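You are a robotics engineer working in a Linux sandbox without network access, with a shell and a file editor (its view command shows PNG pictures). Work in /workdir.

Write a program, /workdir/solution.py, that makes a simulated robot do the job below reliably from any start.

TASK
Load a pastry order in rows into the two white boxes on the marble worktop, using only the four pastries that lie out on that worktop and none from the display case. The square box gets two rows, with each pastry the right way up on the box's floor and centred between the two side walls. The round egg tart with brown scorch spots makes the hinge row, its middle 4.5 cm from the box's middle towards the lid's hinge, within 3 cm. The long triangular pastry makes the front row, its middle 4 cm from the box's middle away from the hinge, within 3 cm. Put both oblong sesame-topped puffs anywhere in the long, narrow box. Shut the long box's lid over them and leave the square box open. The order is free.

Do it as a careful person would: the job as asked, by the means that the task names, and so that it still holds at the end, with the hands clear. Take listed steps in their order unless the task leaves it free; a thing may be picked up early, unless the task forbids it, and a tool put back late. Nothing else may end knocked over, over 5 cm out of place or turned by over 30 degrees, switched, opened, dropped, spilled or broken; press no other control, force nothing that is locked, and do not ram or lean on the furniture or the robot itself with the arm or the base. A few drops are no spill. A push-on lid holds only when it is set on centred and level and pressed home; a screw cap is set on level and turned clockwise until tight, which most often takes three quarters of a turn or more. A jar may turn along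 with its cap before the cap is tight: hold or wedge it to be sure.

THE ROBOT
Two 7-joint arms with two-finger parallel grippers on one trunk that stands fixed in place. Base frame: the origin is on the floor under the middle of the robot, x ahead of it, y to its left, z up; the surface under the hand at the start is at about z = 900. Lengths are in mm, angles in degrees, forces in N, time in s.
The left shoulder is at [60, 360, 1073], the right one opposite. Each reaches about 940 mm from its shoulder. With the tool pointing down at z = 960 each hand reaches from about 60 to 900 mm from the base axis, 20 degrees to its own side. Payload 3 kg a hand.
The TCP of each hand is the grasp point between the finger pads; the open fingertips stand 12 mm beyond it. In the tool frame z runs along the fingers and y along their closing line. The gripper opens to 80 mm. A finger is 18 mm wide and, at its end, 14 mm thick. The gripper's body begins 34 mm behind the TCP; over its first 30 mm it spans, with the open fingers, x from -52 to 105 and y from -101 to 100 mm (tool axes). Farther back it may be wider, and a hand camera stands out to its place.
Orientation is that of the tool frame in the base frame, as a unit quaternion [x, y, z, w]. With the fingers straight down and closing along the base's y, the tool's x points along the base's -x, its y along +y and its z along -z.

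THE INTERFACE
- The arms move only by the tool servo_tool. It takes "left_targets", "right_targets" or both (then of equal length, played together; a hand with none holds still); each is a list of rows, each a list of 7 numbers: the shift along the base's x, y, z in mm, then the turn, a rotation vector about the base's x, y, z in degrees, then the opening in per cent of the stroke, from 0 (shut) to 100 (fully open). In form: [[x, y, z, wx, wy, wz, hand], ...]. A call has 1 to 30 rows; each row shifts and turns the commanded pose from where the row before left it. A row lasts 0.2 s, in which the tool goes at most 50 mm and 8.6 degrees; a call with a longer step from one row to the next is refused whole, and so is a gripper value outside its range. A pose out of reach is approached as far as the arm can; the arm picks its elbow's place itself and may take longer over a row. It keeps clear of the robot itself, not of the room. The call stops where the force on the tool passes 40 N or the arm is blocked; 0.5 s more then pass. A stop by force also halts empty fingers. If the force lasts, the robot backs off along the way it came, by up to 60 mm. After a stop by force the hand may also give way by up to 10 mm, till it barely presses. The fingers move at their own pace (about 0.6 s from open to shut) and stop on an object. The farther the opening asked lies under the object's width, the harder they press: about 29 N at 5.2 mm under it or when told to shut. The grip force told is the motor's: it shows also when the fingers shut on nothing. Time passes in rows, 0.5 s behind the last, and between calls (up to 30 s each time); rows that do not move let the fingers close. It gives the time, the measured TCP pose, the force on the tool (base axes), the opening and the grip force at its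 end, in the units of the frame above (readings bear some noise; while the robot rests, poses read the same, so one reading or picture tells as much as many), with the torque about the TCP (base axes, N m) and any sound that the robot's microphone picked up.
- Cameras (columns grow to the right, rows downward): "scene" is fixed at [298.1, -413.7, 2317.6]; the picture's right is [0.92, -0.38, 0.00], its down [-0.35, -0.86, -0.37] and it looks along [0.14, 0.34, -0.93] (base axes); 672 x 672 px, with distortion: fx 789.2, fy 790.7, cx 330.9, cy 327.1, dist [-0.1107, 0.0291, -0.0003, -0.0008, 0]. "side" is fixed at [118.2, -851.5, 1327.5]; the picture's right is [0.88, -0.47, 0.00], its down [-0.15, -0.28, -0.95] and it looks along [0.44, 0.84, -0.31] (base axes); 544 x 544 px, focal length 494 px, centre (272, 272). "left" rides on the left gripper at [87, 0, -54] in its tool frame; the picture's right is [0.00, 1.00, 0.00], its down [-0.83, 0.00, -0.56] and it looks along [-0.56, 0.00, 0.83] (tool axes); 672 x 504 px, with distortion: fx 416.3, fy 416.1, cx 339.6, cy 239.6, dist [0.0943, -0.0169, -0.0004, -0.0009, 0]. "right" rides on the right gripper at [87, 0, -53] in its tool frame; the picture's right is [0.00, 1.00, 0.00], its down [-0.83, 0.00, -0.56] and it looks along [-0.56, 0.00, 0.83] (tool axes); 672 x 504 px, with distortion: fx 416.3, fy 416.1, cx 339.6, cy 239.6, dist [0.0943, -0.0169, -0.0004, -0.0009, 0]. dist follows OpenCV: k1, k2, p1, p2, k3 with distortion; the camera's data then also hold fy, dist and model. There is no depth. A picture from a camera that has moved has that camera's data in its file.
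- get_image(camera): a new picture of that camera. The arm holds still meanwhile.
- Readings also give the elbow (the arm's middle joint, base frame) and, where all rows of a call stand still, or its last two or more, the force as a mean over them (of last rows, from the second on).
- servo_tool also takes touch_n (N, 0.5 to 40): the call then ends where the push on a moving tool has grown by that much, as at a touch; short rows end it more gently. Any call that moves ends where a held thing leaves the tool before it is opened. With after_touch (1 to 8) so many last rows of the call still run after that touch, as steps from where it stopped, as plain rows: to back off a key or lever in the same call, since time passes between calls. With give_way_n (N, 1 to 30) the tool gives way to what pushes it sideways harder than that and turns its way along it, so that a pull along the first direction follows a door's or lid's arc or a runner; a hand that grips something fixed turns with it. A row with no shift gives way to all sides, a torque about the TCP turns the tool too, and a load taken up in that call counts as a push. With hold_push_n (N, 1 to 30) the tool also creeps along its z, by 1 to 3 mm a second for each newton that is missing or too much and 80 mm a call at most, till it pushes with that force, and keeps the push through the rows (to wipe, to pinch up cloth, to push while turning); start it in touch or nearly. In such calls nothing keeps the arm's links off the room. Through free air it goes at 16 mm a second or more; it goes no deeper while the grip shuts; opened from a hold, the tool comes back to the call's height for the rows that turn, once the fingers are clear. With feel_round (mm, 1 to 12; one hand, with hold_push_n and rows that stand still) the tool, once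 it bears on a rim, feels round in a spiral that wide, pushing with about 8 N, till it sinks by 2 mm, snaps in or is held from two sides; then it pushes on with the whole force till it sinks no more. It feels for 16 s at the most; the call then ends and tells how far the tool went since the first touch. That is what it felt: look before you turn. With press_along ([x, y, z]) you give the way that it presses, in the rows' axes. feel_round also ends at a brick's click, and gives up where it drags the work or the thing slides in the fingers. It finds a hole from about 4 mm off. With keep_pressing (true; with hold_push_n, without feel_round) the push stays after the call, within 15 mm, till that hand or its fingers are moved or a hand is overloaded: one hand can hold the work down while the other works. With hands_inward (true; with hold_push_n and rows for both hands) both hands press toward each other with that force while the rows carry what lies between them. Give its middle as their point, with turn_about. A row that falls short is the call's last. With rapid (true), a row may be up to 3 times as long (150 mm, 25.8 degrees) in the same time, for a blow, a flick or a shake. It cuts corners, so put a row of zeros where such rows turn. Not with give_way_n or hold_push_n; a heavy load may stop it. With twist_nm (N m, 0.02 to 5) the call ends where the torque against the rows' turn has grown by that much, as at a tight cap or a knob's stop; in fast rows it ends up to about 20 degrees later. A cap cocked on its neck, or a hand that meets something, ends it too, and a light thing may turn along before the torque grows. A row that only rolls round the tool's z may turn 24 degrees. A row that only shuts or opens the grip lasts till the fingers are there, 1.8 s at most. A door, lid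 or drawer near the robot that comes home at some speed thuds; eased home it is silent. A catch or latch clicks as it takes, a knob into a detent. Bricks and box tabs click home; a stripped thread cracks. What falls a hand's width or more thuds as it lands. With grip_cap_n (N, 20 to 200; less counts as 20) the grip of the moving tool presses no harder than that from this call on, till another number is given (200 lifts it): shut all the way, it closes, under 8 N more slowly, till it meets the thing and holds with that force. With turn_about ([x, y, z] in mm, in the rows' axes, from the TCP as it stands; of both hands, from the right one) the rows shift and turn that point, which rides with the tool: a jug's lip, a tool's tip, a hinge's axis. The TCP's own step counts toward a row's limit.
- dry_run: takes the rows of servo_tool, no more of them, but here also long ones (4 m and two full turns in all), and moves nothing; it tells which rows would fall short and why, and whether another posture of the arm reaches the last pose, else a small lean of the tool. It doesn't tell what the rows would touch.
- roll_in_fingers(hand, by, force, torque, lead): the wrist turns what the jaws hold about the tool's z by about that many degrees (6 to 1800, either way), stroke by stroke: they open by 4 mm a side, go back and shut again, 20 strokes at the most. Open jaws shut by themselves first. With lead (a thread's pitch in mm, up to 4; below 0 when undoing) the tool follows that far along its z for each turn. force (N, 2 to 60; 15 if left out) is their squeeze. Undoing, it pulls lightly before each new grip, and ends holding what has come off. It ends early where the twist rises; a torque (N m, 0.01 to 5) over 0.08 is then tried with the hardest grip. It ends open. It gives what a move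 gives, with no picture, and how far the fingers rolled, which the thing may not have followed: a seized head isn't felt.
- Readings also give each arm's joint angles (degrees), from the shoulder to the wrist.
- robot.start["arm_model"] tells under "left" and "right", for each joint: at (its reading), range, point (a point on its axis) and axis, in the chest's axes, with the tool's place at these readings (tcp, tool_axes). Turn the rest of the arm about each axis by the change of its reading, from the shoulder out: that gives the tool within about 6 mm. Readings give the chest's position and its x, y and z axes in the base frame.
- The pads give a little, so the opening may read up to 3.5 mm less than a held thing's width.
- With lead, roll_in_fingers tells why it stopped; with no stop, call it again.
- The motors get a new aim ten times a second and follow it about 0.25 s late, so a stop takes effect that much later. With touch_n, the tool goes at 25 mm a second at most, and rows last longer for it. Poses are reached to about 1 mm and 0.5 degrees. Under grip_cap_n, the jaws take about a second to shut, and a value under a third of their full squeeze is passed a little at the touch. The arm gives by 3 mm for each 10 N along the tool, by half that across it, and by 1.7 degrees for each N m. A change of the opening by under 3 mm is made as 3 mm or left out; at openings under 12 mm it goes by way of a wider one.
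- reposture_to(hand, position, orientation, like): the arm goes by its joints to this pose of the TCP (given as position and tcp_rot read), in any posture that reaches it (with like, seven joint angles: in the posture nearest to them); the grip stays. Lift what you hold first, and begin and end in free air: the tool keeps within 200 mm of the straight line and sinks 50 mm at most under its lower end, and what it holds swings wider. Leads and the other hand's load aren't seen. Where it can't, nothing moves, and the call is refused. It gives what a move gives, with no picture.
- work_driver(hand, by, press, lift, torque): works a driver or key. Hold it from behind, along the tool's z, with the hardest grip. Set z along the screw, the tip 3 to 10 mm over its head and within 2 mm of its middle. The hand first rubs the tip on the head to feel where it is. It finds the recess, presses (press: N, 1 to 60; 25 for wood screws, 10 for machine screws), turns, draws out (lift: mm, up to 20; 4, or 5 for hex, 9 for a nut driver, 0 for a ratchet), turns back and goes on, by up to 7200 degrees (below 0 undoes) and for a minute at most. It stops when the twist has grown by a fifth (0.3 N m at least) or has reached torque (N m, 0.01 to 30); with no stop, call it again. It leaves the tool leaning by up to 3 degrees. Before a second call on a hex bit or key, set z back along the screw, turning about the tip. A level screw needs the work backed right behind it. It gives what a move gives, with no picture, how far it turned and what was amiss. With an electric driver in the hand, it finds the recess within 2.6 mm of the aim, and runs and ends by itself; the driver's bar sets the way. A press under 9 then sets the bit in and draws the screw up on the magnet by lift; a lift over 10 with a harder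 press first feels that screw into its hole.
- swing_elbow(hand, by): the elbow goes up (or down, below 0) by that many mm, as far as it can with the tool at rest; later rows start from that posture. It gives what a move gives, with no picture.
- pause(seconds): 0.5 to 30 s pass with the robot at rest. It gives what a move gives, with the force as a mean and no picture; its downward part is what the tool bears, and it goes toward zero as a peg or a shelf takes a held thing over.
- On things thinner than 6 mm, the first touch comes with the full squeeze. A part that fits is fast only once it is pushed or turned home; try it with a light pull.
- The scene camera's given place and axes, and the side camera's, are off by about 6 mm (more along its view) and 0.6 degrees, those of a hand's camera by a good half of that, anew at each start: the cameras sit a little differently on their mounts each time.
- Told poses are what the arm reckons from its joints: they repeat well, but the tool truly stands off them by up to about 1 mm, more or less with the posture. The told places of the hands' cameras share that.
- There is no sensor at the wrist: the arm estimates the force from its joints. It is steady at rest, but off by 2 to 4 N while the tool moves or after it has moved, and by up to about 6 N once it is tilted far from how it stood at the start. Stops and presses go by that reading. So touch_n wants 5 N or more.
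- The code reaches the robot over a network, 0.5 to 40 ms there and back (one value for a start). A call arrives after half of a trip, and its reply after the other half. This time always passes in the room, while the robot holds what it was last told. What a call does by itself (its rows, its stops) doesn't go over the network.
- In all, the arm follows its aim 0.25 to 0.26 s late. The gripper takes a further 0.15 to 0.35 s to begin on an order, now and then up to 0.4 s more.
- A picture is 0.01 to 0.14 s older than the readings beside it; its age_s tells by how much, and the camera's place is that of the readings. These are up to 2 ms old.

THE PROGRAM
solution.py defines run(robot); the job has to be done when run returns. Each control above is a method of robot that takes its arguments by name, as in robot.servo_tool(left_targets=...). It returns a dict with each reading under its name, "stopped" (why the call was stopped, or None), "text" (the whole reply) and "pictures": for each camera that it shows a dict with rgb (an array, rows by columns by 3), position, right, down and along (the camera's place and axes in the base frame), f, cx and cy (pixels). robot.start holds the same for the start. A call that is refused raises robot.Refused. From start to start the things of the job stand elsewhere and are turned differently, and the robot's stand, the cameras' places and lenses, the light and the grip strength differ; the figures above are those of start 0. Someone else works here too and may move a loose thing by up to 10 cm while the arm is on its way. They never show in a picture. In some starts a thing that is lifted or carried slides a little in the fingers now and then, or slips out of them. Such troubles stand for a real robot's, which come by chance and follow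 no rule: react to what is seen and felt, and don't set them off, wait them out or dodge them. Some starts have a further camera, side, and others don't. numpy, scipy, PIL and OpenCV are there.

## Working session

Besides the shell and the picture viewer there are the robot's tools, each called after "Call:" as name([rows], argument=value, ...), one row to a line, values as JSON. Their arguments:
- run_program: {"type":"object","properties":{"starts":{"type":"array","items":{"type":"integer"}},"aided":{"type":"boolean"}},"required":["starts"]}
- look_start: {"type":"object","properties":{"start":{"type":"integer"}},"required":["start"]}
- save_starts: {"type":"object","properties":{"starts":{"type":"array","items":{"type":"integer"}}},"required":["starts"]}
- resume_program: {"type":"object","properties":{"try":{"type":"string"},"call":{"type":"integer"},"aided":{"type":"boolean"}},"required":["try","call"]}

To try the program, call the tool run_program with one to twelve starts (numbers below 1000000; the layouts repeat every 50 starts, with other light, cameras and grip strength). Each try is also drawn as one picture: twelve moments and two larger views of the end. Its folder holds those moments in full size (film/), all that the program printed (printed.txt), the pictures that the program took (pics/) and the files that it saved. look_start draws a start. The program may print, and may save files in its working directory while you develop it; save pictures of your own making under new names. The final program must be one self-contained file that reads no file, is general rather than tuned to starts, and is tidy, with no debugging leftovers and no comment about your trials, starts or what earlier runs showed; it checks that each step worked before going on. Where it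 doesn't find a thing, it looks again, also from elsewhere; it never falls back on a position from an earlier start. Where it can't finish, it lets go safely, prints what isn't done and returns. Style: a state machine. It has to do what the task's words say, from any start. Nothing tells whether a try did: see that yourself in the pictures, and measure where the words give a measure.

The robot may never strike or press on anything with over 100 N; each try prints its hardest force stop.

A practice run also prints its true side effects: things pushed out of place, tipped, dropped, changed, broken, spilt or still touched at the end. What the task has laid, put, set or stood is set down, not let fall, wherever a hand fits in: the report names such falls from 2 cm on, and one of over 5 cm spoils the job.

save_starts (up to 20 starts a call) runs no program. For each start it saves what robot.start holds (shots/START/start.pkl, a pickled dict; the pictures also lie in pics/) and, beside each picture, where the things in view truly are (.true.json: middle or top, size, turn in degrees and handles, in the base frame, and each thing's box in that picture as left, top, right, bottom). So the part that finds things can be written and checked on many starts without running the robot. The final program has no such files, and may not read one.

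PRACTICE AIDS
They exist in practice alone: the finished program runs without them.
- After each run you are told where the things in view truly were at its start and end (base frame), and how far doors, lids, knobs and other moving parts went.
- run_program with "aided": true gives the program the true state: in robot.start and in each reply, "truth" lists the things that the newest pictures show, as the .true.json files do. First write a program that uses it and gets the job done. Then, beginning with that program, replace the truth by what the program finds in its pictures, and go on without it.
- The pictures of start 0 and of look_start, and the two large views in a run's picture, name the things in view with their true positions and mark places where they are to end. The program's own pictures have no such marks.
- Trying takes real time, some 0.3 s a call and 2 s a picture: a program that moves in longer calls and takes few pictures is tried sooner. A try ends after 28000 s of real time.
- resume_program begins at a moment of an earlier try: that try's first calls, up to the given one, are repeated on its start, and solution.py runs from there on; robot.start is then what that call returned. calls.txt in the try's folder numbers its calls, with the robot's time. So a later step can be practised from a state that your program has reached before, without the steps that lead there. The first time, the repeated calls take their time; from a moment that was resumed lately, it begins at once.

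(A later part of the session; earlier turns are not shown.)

```bash
cd /workdir && dev/lg 031_start2 368 545 | grep -vE "^APPR|^LOC|^REL|^CHOO|pinch|sight|^GRIP" | sed 's/ gap.*//' | cut -c1-130; echo; dev/lg 031_start35 325 362 | grep -vE "^APPR|^LOC|^REL|^CHOO" | sed 's/ gap.*//'| cut -c1-130; echo;  dev/lg 031_start18 360 376 | grep -E "sight|move|~" | cut -c1-130
```

```text
 >368 l [481, 176, 989, -37, -13, 0] off 0.7 0.2 el 2 F [ 1.2 1.1 -1.1]
 track #369 True 0.93 z 987 tilt 0 err [-0.2 2.8 -0.9] z 987 tilt 0
 ~371 l [481, 28, 1005, -94, -13, 0] n 1 top 1005 off 0.6 0.3 3s
 track #372 True 0.71 z 1003 tilt 6 err [1.9 2.3 0.4] z 1001 tilt 4
 ~374 l [536, 28, 1100, -94, -13, 0] n 1 top 1100 off 0.5 0.3 3s
 track #375 True 0.75 z 1098 tilt 6 err [2.2 2.3 1.2] z 1097 tilt 4
 ~377 l [588, 46, 1100, -103, -13, 0] n 1 top 1100 off 0.3 0.4 2s
 track #378 True 0.76 z 1097 tilt 6 err [3. 1.8 1.2] z 1096 tilt 4
 ~380 l [618, 56, 1100, -108, -13, 0] n 1 top 1100 off 0.4 0.3 2s
 track #381 True 0.75 z 1098 tilt 6 err [2.8 1.6 0.7] z 1096 tilt 4
 ~383 l [701, 83, 1100, -122, -13, 0] n 1 top 1100 off 0.4 0.1 3s
 track #384 True 0.71 z 1098 tilt 6 err [ 2.6 1.1 -0.1] z 1096 tilt 4
 ~386 l [756, 83, 1005, -122, -13, 0] n 1 top 1005 off 0.3 0.1 3s
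 track #387 False 0.10 z 1003 tilt 6 err [ 2.6 1.3 -2.1] z 990 tilt 56
PUT_BACK call 387 t=498
 ~393 l [756, 83, 1005, -122, -13, 0] n 1 top 1005 off 0.4 0.1 2s
 ~399 l [701, 83, 1100, -122, -13, 0] n 1 top 1100 off 0.6 0.2 2s
 ~405 l [618, 56, 1100, -108, -13, 0] n 1 top 1100 off 0.3 0.2 2s
 ~411 l [588, 46, 1100, -103, -13, 0] n 1 top 1100 off 0.9 0.3 2s
 ~417 l [536, 28, 1100, -94, -13, 0] n 1 top 1100 off 0.2 0.2 2s
 ~423 l [481, 28, 1005, -94, -13, 0] n 1 top 1005 off 0.4 0.2 2s
 STOP stopped in row 17 (left hand): the force on the tool changed by as much as was asked; the
 >428 l [481, 28, 923, -94, -13, 0] off 32.6 0.3 el 2 F [ 1.8 -1.9 -0.7]
 >431 l [481, 28, 986, -94, -13, 0] off 1.2 0.3 el 0 F [ 2.7 -2.6 -1.4]
 >432 l [482, 37, 1025, -94, -13, 0] off 1.0 0.1 el 1 F [-0.2 0.3 -0.5]
 ~434 l [481, 43, 1034, -90, 5, 0] n 1 top 1034 off 0.4 0.1 2s
 move sesame puff boxed left (-18, 0) cost 0.2 7.9 [475.4 1.7 80.8] -> [688.5 83.4 209.7] cpu 4
 ~439 l [477, 14, 988, -99, -18, 0] n 1 top 988 off 0.6 0.2 7s
 >443 l [476, 2, 950, -99, -18, 0] off 0.4 0.3 el 5 F [-0.1 0.7 1.6]
 >445 l [476, 2, 950, -99, -18, 0] off 0.9 0.1 el 5 F [0. 0.8 0.2]
 >446 l [476, 2, 920, -99, -18, 0] off 0.8 0.1 el 3 F [ 2.2 -0.3 0.2]
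 >449 l [476, 2, 947, -99, -18, 0] off 0.5 0.1 el 2 F [ 2.2 0.3 -2. ]
 sink #463 True 919.0 42.5 2.5
CARRY call 468 t=587
 >469 l [476, 2, 936, -99, -18, 0] off 1.4 0.1 el 3 F [ 0.9 -0.8 -0.9]
 track #470 True 0.94 z 935 tilt 0 err [ 0.3 1.5 -0.8] z 935 tilt 0
 >471 l [478, 14, 988, -99, -18, 0] off 0.5 0.1 el 1 F [ 1.1 0.8 -2.5]
 track #472 True 0.87 z 988 tilt 1 err [ 0.6 1.3 -0.4] z 988 tilt 0
 ~474 l [533, 69, 1100, -125, -18, 0] n 1 top 1100 off 0.4 0.2 3s
 track #475 True 0.76 z 1101 tilt 1 err [ 1.4 1.1 -1.3] z 1100 tilt 0
 ~477 l [572, 69, 1100, -125, -18, 0] n 1 top 1100 off 0.4 0.2 2s
 track #478 True 0.76 z 1101 tilt 2 err [ 1.1 1.7 -1.5] z 1101 tilt 0
 ~480 l [698, 69, 1100, -125, -18, 0] n 1 top 1100 off 0.2 0.2 3s
 track #481 True 0.78 z 1101 tilt 2 err [ 0.7 1.8 -1. ] z 1101 tilt 0
 ~483 l [753, 69, 1005, -125, -18, 0] n 1 top 1005 off 0.7 0.2 3s
 track #484 True 0.68 z 1006 tilt 1 err [2. 1.8 0.5] z 1006 tilt 0
 ~486 l [689, 83, 1015, -150, -18, 0] n 1 top 1015 off 0.4 0.3 3s
SET_DOWN call 486 t=605
 track #487 True 0.74 z 1016 tilt 2 err [ 1.3 1.2 -1.2] z 1015 tilt 0
 in_place #487 True 0.50 [-0.6 -1.8 -0.1] err [ 0.3 -0.5 -0.4] z 901 tilt 0
 >488 l [688, 82, 1015, -149, -18, 0] off 0.3 0.4 el 1 F [ 0.3 0.4 -0.2]
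 >489 l [688, 82, 960, -149, -18, 0] off 0.4 0.4 el 2 F [ 1.1 -1.3 0.6]
 track #490 True 0.83 z 960 tilt 0 err [ 2.2 1.5 -1.6] z 961 tilt 0
 >491 l [688, 81, 960, -149, -18, 0] off 1.0 0.3 el 3 F [ 1.1 -0.9 -0.4]
 >492 l [688, 81, 930, -149, -18, 0] off 0.5 0.2 el 2 F [ 0.9 -0.8 -0.7]
 >495 l [688, 81, 960, -149, -18, 0] off 0.9 0.4 el 0 F [ 2. 0.3 -1. ]
 >496 l [688, 81, 1015, -149, -18, 0] off 1.0 0.4 el 1 F [ 1. -0.7 0.4]
 ~498 l [675, 75, 1092, -150, 25, 0] n 1 top 1092 off 0.8 0.2 3s
 in_place #501 True 0.49 [-1.4 1. 0.4] err [-0.2 0.5 0. ] z 901 tilt 0
SHUT call 501 t=622
 ~503 l [695, 45, 1064, -150, 25, 0] n 1 top 1064 off 0.7 0.3 2s
 ~507 l [687, 103, 1116, -60, 5, 0] n 2 top 1116 off 0.2 0.3 4s
 ~511 l [761, 29, 1116, -210, 5, 0] n 2 top 1116 off 0.7 0.2 6s
 box #512 long box 0.44 [704.5 50.8 120.3] lid 98 changed [-0.3 0.3 0.2] err [-0.5 0.8 0.3] z 901 tilt 0 [112.9]
 ~519 l [350, 650, 1360, 45, 13, 0] n 6 top 1360 off 1.9 0.2 12s
 ~526 r [630, 7, 1093, 30, 0, 0] n 6 top 1316 off 0.7 0.3 10s
 STOP stopped in row 7 (right hand): the force on the tool changed by as much as was asked; the
 >529 r [630, 7, 1048, 30, 0, 0] off 13.1 0.5 el 2 F [ 0.2 -2.4 0.9]
 >530 r [630, 8, 1111, 30, 0, 0] off 0.7 0.0 el 1 F [ 0.1 -1.3 -0.1]
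 ~533 r [714, 44, 1124, -90, 25, 0] n 2 top 1124 off 0.3 0.4 6s
 ~543 r [350, -650, 1360, -45, 13, 0] n 6 top 1360 off 0.5 0.1 10s

 track #325 True 0.91 z 1002 tilt 1 err [-0.7 -0.6 0.6] z 1002 tilt 1
 ~327 l [633, 255, 1001, -70, 0, 5] n 1 top 1001 off 0.4 0.1 3s
 track #328 True 0.91 z 1003 tilt 1 err [-1.2 -1.4 0. ] z 1003 tilt 1
 ~330 l [694, 145, 1009, -60, 0, 5] n 1 top 1009 off 0.2 0.3 3s
SET_DOWN call 330 t=453
 track #331 True 0.89 z 1011 tilt 1 err [-1. -1.3 0.1] z 1011 tilt 1
 in_place #331 True 0.33 [-0.2 0.9 0. ] err [-0.1 -0.7 -0.1] z 901 tilt 0
 >332 l [694, 146, 1009, -60, 0, 5] off 0.5 0.3 el 1 F [-1.4 -0.8 -2. ]
 >333 l [694, 146, 954, -60, 0, 5] off 0.8 0.3 el 1 F [-2.3 0.7 -2. ]
 track #334 True 0.90 z 956 tilt 1 err [-0.6 -1.5 0.1] z 956 tilt 1
 >335 l [694, 146, 954, -60, 0, 5] off 0.9 0.3 el 1 F [-2.2 0.6 -2.1]
 >336 l [694, 146, 924, -60, 0, 5] off 0.8 0.3 el 2 F [-1.2 0.6 -2.6]
 >339 l [694, 146, 954, -60, 0, 5] off 0.8 0.3 el 2 F [-1.7 -0.3 -3.4]
 >340 l [694, 146, 1009, -60, 0, 5] off 0.4 0.3 el 2 F [-1.2 1.1 -1.8]
 ~342 l [674, 148, 1031, -60, 5, 0] n 1 top 1031 off 0.4 0.2 2s
 in_place #345 True 0.39 [ 1. -0.2 0.1] err [-0.2 -1.8 0. ] z 901 tilt 0
 sight #345 tri True 0.77 [694.8 143.3 300.2] err [-0.2 -0.7 0.2] z 922 tilt 0
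 move triangular pastry PUSH left (25, 0) cost 9.8 2.4 [694.8 143.3 300.2] -> [714.2 153.2 300. ] cpu 0
 ~348 l [664, 125, 997, 30, 25, 0] n 2 top 1014 off 0.6 0.3 5s
 sight #351 tri True 0.45 [694.6 143.3 300.4] err [-0.4 -0.7 0.4] z 922 tilt 0
 >352 l [649, 116, 961, 30, 25, 0] off 0.6 0.2 el 2 F [-1.3 0. -1.5]
 sight #353 tri False 0.09 [694.6 143.3 300.4] err [-0.4 -0.7 0.4] z 922 tilt 0
 >354 l [663, 125, 997, 30, 25, 0] off 0.7 0.2 el 3 F [-0.5 -1.4 -0.7]
 ~356 l [669, 128, 1031, 30, 5, 0] n 1 top 1031 off 0.9 0.1 2s
 in_place #359 True 0.50 [0.4 1.1 0.3] err [ 0.2 -0.7 0.3] z 901 tilt 0
 sight #359 tri True 0.52 [693.7 143.1 300.2] err [-1.3 -0.9 0.2] z 922 tilt 0
 move triangular pastry PUSH left (25, 0) cost 11.4 2.0 [693.7 143.1 300.2] -> [714.5 154.5 300.3] cpu 0
 ~361 l [662, 125, 997, 30, 25, 0] n 1 top 997 off 0.7 0.2 3s

 ~364 l [357, 528, 1029, 120, 25, 0] n 1 top 1029 off 0.3 0.3 3s gap 34.6 sq 0.1
 sight #367 tri True 0.82 [376.4 495.5 217.9] err [-0.6 -0.5 -0.1] z 922 tilt 0
 move egg tart boxed left (-25, 0) cost 1.9 9.6 [261.9 759.4 3.4] -> [325.1 562.7 127.8] cpu 2
 ~373 l [253, 774, 987, -57, -25, 0] n 5 top 1170 off 0.6 0.1 13s gap 79.9 sq 0.0
 sight #374 egg True 0.41 [289.2 671.9 3.4] err [ 0.2 -1.1 0. ] z 915 tilt 0
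```

```bash
cd /workdir && wc src/*.py
```

```text
  109   473  3592 src/a_base.py
  186  1132  8894 src/b_view.py
  152  1141  8352 src/c_box.py
  142   968  7677 src/d_pastry.py
  257  1623 13134 src/e_arm.py
  439  2970 23645 src/f_plan.py
  446  2284 21359 src/g_job.py
 1731 10591 86653 total
```

```bash
cd /workdir && cat src/a_base.py src/b_view.py src/c_box.py
```

```text
"""Load a pastry order into two boxes and shut the long one.

Lengths are in mm, angles in degrees, forces in N; places are in the robot's base frame.
"""
import itertools
import math
from collections import Counter
from contextlib import suppress
from dataclasses import dataclass
from enum import Enum, auto
from functools import cache, cached_property

import cv2
import numpy as np
from scipy.sparse.csgraph import dijkstra
from scipy.spatial import KDTree
from scipy.spatial.transform import Rotation

HANDS = ("left", "right")
TABLE, FLOOR = 900.0, 4.0
UP = np.array([0.0, 0.0, 1.0])


class Trouble(Exception):
    """A step did not work out."""


# ---------------------------------------------------------------- geometry

def heading(yaw):
    return np.array([math.cos(math.radians(yaw)), math.sin(math.radians(yaw)), 0.0])


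def bearing(vector):
    return math.degrees(math.atan2(vector[1], vector[0]))


def wrap(angle, period=360.0):
    return (angle + period / 2) % period - period / 2


def norm(vectors):
    return np.linalg.norm(vectors, axis=-1)


def spin(axis, angles):
    """Rotation matrices about a unit axis, one for each angle."""
    x, y, z = axis
    k = np.array([[0, -z, y], [z, 0, -x], [-y, x, 0]], float)
    a = np.radians(angles)[..., None, None]
    return np.eye(3) + np.sin(a) * k + (1 - np.cos(a)) * (k @ k)


def placed(points, places):
    """Points of a thing that stands on the worktop, for each of its places (x, y, yaw)."""
    places = np.asarray(places, float)
    origin = places[..., None, :3] * [1, 1, 0] + TABLE * UP
    return points @ spin(UP, -places[..., 2]) + origin


def level_grid(low, high, pitch, z):
    """Rows of points between two corners, at a height over the worktop."""
    xs, ys = np.meshgrid(np.arange(low[0], high[0], pitch), np.arange(low[1], high[1], pitch))
    return np.dstack([xs, ys, np.full(xs.shape, TABLE + z)])


def dotted(corners, spacing):
    """Evenly spaced points along a polyline, and its direction at each of them."""
    points, directions = [], []
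    corners = np.asarray(corners, float)
    for a, b in zip(corners, corners[1:]):
        count = max(1, round(norm(b - a) / spacing))
        points += [a + (b - a) * (i + 0.5) / count for i in range(count)]
        directions += [(b - a) / norm(b - a)] * count
    return np.array(points), np.array(directions)


def climb(score, start, steps, levels):
    """Local maximum of a score that rates many parameter rows at once, by ever finer steps."""
    best, steps = np.array(start, float), np.array(steps, float)
    moves = np.array(list(itertools.product((0, -1, 1), repeat=len(best))))
    for _ in range(levels):
        for _ in range(12):
            values = score(best + moves * steps)
            winner = int(values.argmax())
            best = best + moves[winner] * steps
            if winner == 0:
                break
        steps /= 2
    return best, float(values[winner])


def cheapest_path(costs, passable):
    """The nodes of the cheapest path from node 0 to node 1, if any. Legs are tested only as they are needed."""
    passable = cache(passable)
    for _ in range(1200):
        totals, after = dijkstra(costs, indices=1, return_predecessors=True)
        if totals[0] == np.inf:
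            break
        path = [0]
        while path[-1] != 1:
            path.append(after[path[-1]])
        blocked = next((leg for leg in sorted(zip(path, path[1:]), key=min) if not passable(*leg)), None)
        if not blocked:
            return path
        costs[blocked] = costs[blocked[::-1]] = np.inf
    return []


# ---------------------------------------------------------------- pictures

# Outline of one dark finger pad as the hand's camera sees it (tool frame, jaws fully open).
PAD = np.array([(9, -49.8, 8.7), (9, -39.0, 8.3), (0, -39.5, 9.4), (-4, -39.4, 8.2),
                (-9, -40.7, 5.3), (-6, -39.5, -1.8), (-9, -40.8, -6.5), (-9, -49.3, -6.7),
                (9, -49.0, -7.0), (9, -50.1, -6.7), (9, -49.8, 8.7)])


def sample(image, pixels):
    """Bilinear readings of an image; zero outside it."""
    flat = pixels.reshape(-1, 2)
    grid = np.zeros((-(-len(flat) // 512) * 512, 2), np.float32)
    grid[:len(flat)] = flat
    values = cv2.remap(image, grid.reshape(-1, 512, 2), None, cv2.INTER_LINEAR)
    return values.reshape(len(grid), -1)[:len(flat)].reshape(pixels.shape[:-1] + image.shape[2:])


def soften(image, blur):
    return cv2.GaussianBlur(image, (0, 0), blur)


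def disc(radius):
    return cv2.getStructuringElement(cv2.MORPH_ELLIPSE, (2 * radius + 1,) * 2)


def outlines(mask):
    return cv2.findContours(mask, cv2.RETR_EXTERNAL, cv2.CHAIN_APPROX_NONE)[0]


class View:
    """A picture from a hand's camera, with the pose and opening that the hand had.

    The mount tells how the camera sits off its told place: a shift, then a small turn about the TCP.
    """

    def __init__(self, picture, tcp, axes, gap, mount):
        self.rgb = picture["rgb"]
        self.tcp, self.axes, self.gap, self.mount = tcp, axes, gap, mount
        self.told_eye = np.array(picture["position"], float)
        self.told_frame = np.array([picture["right"], picture["down"], picture["along"]], float)
        self.focal = np.array([picture["f"], picture.get("fy", picture["f"])], float)
        self.centre = np.array([picture["cx"], picture["cy"]], float)
        self.dist = np.array(picture.get("dist", [0] * 5), float)
        self.shade = np.log(self.rgb.astype(np.float32).mean(2) + 12)
        self.slopes = {}

    @property
    def eye(self):
        shift, turn = self.mount @ self.axes.T
        return self.told_eye + shift + np.cross(turn, self.told_eye - self.tcp)

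    @property
    def frame(self):
        return self.told_frame + np.cross(self.axes @ self.mount[1], self.told_frame)

    def pixel(self, points):
        x, y, depth = np.moveaxis((points - self.eye) @ self.frame.T, -1, 0)
        depth = np.maximum(depth, 1e-3)
        x, y = x / depth, y / depth
        k1, k2, p1, p2, k3 = self.dist
        r = np.minimum(x * x + y * y, 2.0)
        gain = 1 + r * (k1 + r * (k2 + r * k3)) + np.clip(2 * (p1 * y + p2 * x), -0.1, 0.1)
        return np.stack([x * gain + p2 * r, y * gain + p1 * r], -1) * self.focal + self.centre

    def rays(self, pixels):
        flat = (np.asarray(pixels, float).reshape(-1, 1, 2) - self.centre) / self.focal
        return cv2.undistortPoints(flat, np.eye(3), self.dist)[:, 0] @ self.frame[:2] + self.frame[2]

    def ground(self, pixels, z):
        """Where the pixels' rays meet the level z."""
        rays = self.rays(pixels)
        return self.eye + rays * ((z - self.eye[2]) / np.minimum(rays[:, 2], -1e-3))[:, None]

    @cached_property
    def free(self):
        """Mask of the pixels that show the room: neither a finger nor the picture's border."""
        free = np.zeros(self.shade.shape, np.uint8)
        free[3:-3, 3:-3] = 1
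        for side, slab in itertools.product((-1, 1), (((-1, 16, 11), (-1, 16, -9)), ((3, 16, -6), (16, 28, -26)))):
            corners = [(x, side * (self.gap / 2 + y), z) for *ys, z in slab for y in ys for x in (-11, 11)]
            outline = self.pixel(np.array(corners) @ self.axes.T + self.tcp)
            cv2.fillConvexPoly(free, cv2.convexHull(outline.astype(np.int32)), 0)
        return free

    @cached_property
    def tint(self):
        """Log red, green and blue, each relative to the grey of the worktop."""
        log = np.log(soften(self.rgb.astype(np.float32), 0.8) + 12)
        grey = (np.ptp(log, axis=2) < 0.45) & (self.free > 0)
        return np.moveaxis(log - (np.median(log[grey], axis=0) if grey.any() else np.median(log)), -1, 0)

    @cached_property
    def red(self):
        red, green, blue = self.tint
        return ((red - green > 0.45) & (green - blue < 0.22 * (red - blue))).astype(np.uint8)

    @cached_property
    def dark(self):
        """Mask of the larger dark or brown things."""
        red, green, blue = self.tint
        mask = (((green < -1.0) | (red - blue > 0.45)) & (self.baked == 0)).astype(np.uint8)
        return cv2.morphologyEx(cv2.morphologyEx(mask, cv2.MORPH_OPEN, disc(3)), cv2.MORPH_CLOSE, disc(20))

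    @cached_property
    def pale(self):
        """Mask of where white card may be: well away from all that is dark or red."""
        return 1 - cv2.dilate(self.dark | self.red, disc(4))

    @cached_property
    def baked(self):
        """Mask of pastry: golden patches, grown into their paler and browner rims but not into warm shadows."""
        red, green, blue = self.tint
        warmth, rim = red - blue, int(np.clip(7000 / max(self.eye[2] - TABLE, 1), 12, 70))
        plain = np.float32(warmth < 0.75)
        glow = cv2.blur(warmth * plain, (2 * rim,) * 2) / (cv2.blur(plain, (2 * rim,) * 2) + 0.02)
        warm = (warmth > 0.35 + np.clip(np.minimum(2 * glow - 0.1, 0.1 - 0.8 * red), 0, 0.45)) & (self.red == 0) & self.free
        mask = (green - blue > 0.7) & (green > -1.0) & warm
        mask = cv2.morphologyEx(cv2.morphologyEx(mask, cv2.MORPH_CLOSE, disc(3)), cv2.MORPH_OPEN, disc(3))
        for _ in range(rim):
            mask |= cv2.dilate(mask, disc(1)) & warm
        mask = cv2.morphologyEx(mask, cv2.MORPH_CLOSE, disc(2))
        return cv2.drawContours(mask, outlines(mask), -1, 1, -1)

    def shows(self, mask, points):
        return sample(mask, np.round(self.pixel(points))) > 0

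    def detail(self, blur):
        """The pastry's outline and the pattern on it at this scale, less its shading."""
        mask = np.float32(cv2.morphologyEx(self.baked, cv2.MORPH_CLOSE, disc(14)))
        fine, broad = (soften(self.shade * mask, b) / (soften(mask, b) + 1e-4) for b in (blur, 3 * blur))
        return np.tanh((fine - broad) / 0.08) * mask + 5 * (soften(mask, blur) - soften(mask, 3 * blur))

    def slope(self, blur):
        """Gradient of the log brightness, scaled so that a step reads as its height."""
        if blur not in self.slopes:
            soft = soften(self.shade, blur)
            self.slopes[blur] = np.dstack(np.gradient(soft)[::-1]) * np.float32(2.5 * math.hypot(blur, 1))
        return self.slopes[blur]

    def edge(self, points, directions, blur):
        """The points' pixels, and the step in brightness across and along their lines."""
        pixels = self.pixel(points)
        way = self.pixel(points + directions * 0.2) - pixels
        way /= norm(way)[..., None] + 1e-9
        slope = sample(self.slope(blur), pixels)
        return pixels, slope[..., 0] * way[..., 1] - slope[..., 1] * way[..., 0], (slope * way).sum(-1)


def camera_shift(views):
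    """How far the camera sits off its told place, from where the finger pads appear."""
    def score(shifts, blur):
        total = 0
        for view in views:
            points, ways = dotted(PAD + [0, 40 - view.gap / 2, 0], blur)
            points = np.vstack([points, points * [1, -1, 1]]) - shifts[:, None]
            ways = np.vstack([ways, ways * [-1, 1, -1]])
            _, across, _ = view.edge(points @ view.axes.T + view.tcp, ways @ view.axes.T, blur)
            total = total + np.tanh(across / 1.2).mean(1) / len(views)
        return total

    grid = np.array(list(itertools.product(np.arange(-14, 14.1, 2), repeat=3)))
    start, _ = climb(lambda s: score(s, 4.0), grid[score(grid, 4.0).argmax()], [1] * 3, 2)
    return climb(lambda s: score(s, 1.0), start, [0.5] * 3, 4)[0]


def camera_turn(views):
    """The camera's turn on its mount, in radians, with which the views agree on the marble's veins."""
    spots = np.array([view.ground(view.centre, TABLE)[0] for view in views])
    grid = level_grid(spots.min(0) - 350, spots.max(0) + 350, 5, 0).reshape(-1, 3)
    masks = [view.shows(cv2.erode(view.free, disc(12)), grid) & (norm(grid - view.eye) < 900) for view in views]

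    def score(turns, images):
        total, energy = np.zeros((len(turns), len(grid))), 1e-6
        for view, seen, image in zip(views, masks, images):
            veins = sample(image, view.pixel(grid[seen] - np.cross((turns @ view.axes.T)[:, None], grid[seen] - view.tcp)))
            total[:, seen] += veins
            energy = energy + (veins ** 2).sum(1)
        return (total ** 2).sum(1) / energy

    turn = np.zeros(3)
    for blur in (4.0, 1.5):
        images = [np.tanh((soften(view.shade, blur) - soften(view.shade, 3 * blur)) / 0.02) for view in views]
        turn, _ = climb(lambda turns: score(turns, images), turn, [blur / 1150] * 3, 2)
    return turn


# ---------------------------------------------------------------- boxes

class Box:
    """A card box with a hinged lid. In its own frame x runs along the hinge and y towards it."""

    def __init__(self, name, length, depth, height, lid):
        self.name, self.lid = name, lid
        self.half_length, self.half_depth, self.height = length / 2, depth / 2, height
        self.hinge = np.array([0, depth / 2, height + 1.0])
        self.place = None

    def at(self, x, y, z=0.0):
        return placed(np.array([[x, y, z]], float), self.place)[0]

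    def forward(self, distance):
        """The place that lies so far from the box's own towards its front."""
        return np.r_[self.at(0, -distance)[:2], self.place[2]]

    def local(self, points, place=None):
        x, y, yaw = self.place if place is None else place
        return (points - np.array([x, y, TABLE])) @ spin(UP, yaw)

    def panels(self, lid):
        """The four walls, the lid and its tuck flap, each as a corner and two sides."""
        x, y = np.array([self.half_length, 0, 0]), np.array([0, self.half_depth, 0])
        feet = [-x - y, x - y, x + y, y - x, -x - y]
        walls = [(a, b - a, UP * self.height) for a, b in zip(feet, feet[1:])]
        out, inward = np.array([[0, -1, 0], [0, 0, -1]]) @ spin((1, 0, 0), lid)
        wide, narrow, depth = x + [4, 0, 0], x - [5, 0, 0], 2 * self.half_depth
        return walls + [(self.hinge - wide, 2 * wide, out * (depth + 4.5)),
                        (self.hinge - narrow + out * (depth - 3), 2 * narrow, inward * 20)]

    def skin(self, panels):
        """Points all over the panels, closer together along their edges."""
        points = []
        for corner, a, b in panels:
            points += [dotted([corner, corner + b, corner + a + b, corner + a], 6)[0], corner + b, corner + a + b]
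            points += list(dotted([corner, corner + a], 12)[0][:, None] + dotted([0 * b, b], 12)[0])
        return placed(np.vstack(points), self.place)

    def covers(self, points, margin):
        """Which of the points lie over the box's floor, widened by a margin."""
        return (abs(self.local(points)[..., :2]) < np.add([self.half_length, self.half_depth], margin)).all(-1)

    def hides(self, points, eye, place=None):
        """Which of the points the box hides from the eye."""
        points, eye = self.local(points, place), self.local(eye, place)
        rays, hidden = eye - points, np.zeros(len(points), bool)
        for corner, a, b in self.panels(self.lid):
            normal = np.cross(a, b)
            t = (corner - points) @ normal / (rays @ normal + 1e-9)
            hit = points + rays * t[:, None] - corner
            inside = (abs(hit @ a / (a @ a) - 0.5) < 0.5) & (abs(hit @ b / (b @ b) - 0.5) < 0.5)
            hidden |= inside & (t * norm(rays) > 3) & (t < 1)
        return hidden

    def wire(self, lid, spacing):
        """Points on the box's edges, their directions, and how surely each shows in a picture."""
        lines = []
        for i, (o, a, b) in enumerate(self.panels(lid)):
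            lines += [([o, o + b, o + a + b, o + a], 1.0)] if i > 3 else [([o + b, o + a + b], 1.0), ([o + a, o, o + b], 0.3)]
        parts = [(*dotted(line, spacing), weight) for line, weight in lines]
        return (np.vstack([p for p, _, _ in parts]), np.vstack([d for _, d, _ in parts]),
                np.concatenate([[w] * len(p) for p, _, w in parts]))

    def rater(self, views, place, blur, others):
        """A function that tells, from 0 to 1, how well places near this one match the views."""
        points, ways, weights = self.wire(self.lid, 5 + 2 * blur)
        world = placed(points, place)
        masks, count = [], 0.04 * len(views) * weights.sum()
        for view in views:
            seen = view.shows(view.free, world) & ~view.shows(view.baked, world)
            for hidden in [self.hides(world, view.eye, place)] + [o.hides(world, view.eye) for o in others]:
                seen &= ~hidden
            count += weights[seen].sum()
            masks.append(seen & view.shows(view.pale, world))

        def rate(places):
            total = np.zeros(len(places))
            for view, seen in zip(views, masks):
                if seen.any():
                    _, across, along = view.edge(placed(points[seen], places), ways[seen] @ spin(UP, -places[:, 2]), blur)
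                    total += edge_worth(across, along) @ weights[seen]
            return total / count
        return rate

    def fit(self, views, near, others=(), blurs=(4.0, 2.0, 0.8), pull=0.0):
        """The best matching place near a given one, which may pull on it, and its rating."""
        place = near
        for blur in blurs:
            rate = self.rater(views, place, blur, others)
            place, rating = climb(lambda places: rate(places) - pull * norm((places - near) * [1, 1, 2]) ** 2,
                                  place, np.array([0.8, 0.8, 0.4]) * blur, 3)
        return place, rating

    def lid_angle(self, views):
        """The angle at which the views agree on the lid's print, or None if they do not show it."""
        prints = []
        for view in views:
            red, _, blue = view.tint
            prints.append((soften(red - blue, 6) - soften(red - blue, 18)) * view.free)
        shares = np.array(list(itertools.product(np.linspace(0.03, 0.97, 50), repeat=2)))
        matches = []
        for angle in range(-6, 70):
            corner, *sides = self.panels(angle)[4]
            points = placed(corner + shares @ sides, self.place)
            seen = [sample(image, view.pixel(points)) for image, view in zip(prints, views)]
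            matches.append((np.mean([a @ b / (norm(a) * norm(b) + 1) for a, b in itertools.combinations(seen, 2)]), angle))
        match, angle = max(matches)
        return max(angle, 0) if match > 0.4 else None

    def search(self, views, low, high, others=(), pitch=3.0):
        """The best matching place between two corners of the worktop, and its rating."""
        rim = level_grid(low, high, pitch, self.height)
        slopes = [np.array(view.edge(rim, heading(0), 1.5)[1:], np.float32) for view in views]
        crosses = [np.array(view.edge(rim, heading(90), 1.5)[1:], np.float32) for view in views]
        seen = [view.shows(view.free & view.pale, rim) for view in views]
        count = np.sum([view.shows(view.free, rim) for view in views], axis=0, dtype=np.float32) + 0.7

        def lines(yaw, half_length, half_apart):
            cos, sin, _ = heading(yaw).astype(np.float32)
            worth = sum(edge_worth(*(a * cos + b * sin)) * s for a, b, s in zip(slopes, crosses, seen)) / count
            size = math.ceil(math.hypot(half_length, half_apart) / pitch) + 2
            u, v = np.moveaxis((np.dstack(np.meshgrid(*[np.arange(-size, size + 1)] * 2)) * pitch) @ [[cos, -sin], [sin, cos]], -1, 0)
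            kernel = np.float32((abs(u) < half_length) * np.exp(-((abs(v) - half_apart) / 3.5) ** 2))
            return [cv2.filter2D(worth, -1, kernel * half / kernel.sum()) for half in (v > 0, v < 0)]

        peaks = []
        for yaw in range(0, 180, 4):
            sides = lines(yaw, self.half_length, self.half_depth) + lines(yaw + 90, self.half_depth, self.half_length)
            match = np.sqrt(np.maximum(sides, 0)).sum(0)
            rows, columns = np.nonzero((match == cv2.dilate(match, np.ones((9, 9)))) & (match > 0.6 * match.max()))
            peaks += [(match[r, c], *rim[r, c, :2], yaw) for r, c in zip(rows, columns)]
        starts = []
        for _, *place in sorted(peaks, reverse=True)[:300]:
            if len(starts) < 10 and all(math.dist(place[:2], s[:2]) > 12 or abs(wrap(place[2] - s[2], 180)) > 9 for s in starts):
                starts.append(place)
        fits = [self.fit(views, np.add(s, [0, 0, turn]), others, (2.0, 0.8)) for s in starts for turn in (0, 180)]
        return max(fits, key=lambda fit: fit[1], default=(None, 0.0))


def floor_at(place, boxes):
    """The level on which a thing at this place lies."""
    return TABLE + FLOOR * any(box.covers(np.r_[place[:2], TABLE], 0) for box in boxes)


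def edge_worth(across, along):
    """From 0 to 1: how much a change in brightness looks like an edge along the expected line."""
    step = np.maximum(abs(across) - 1.5 * abs(along) - 0.01, 0)
    return step / (step + 0.08)
```

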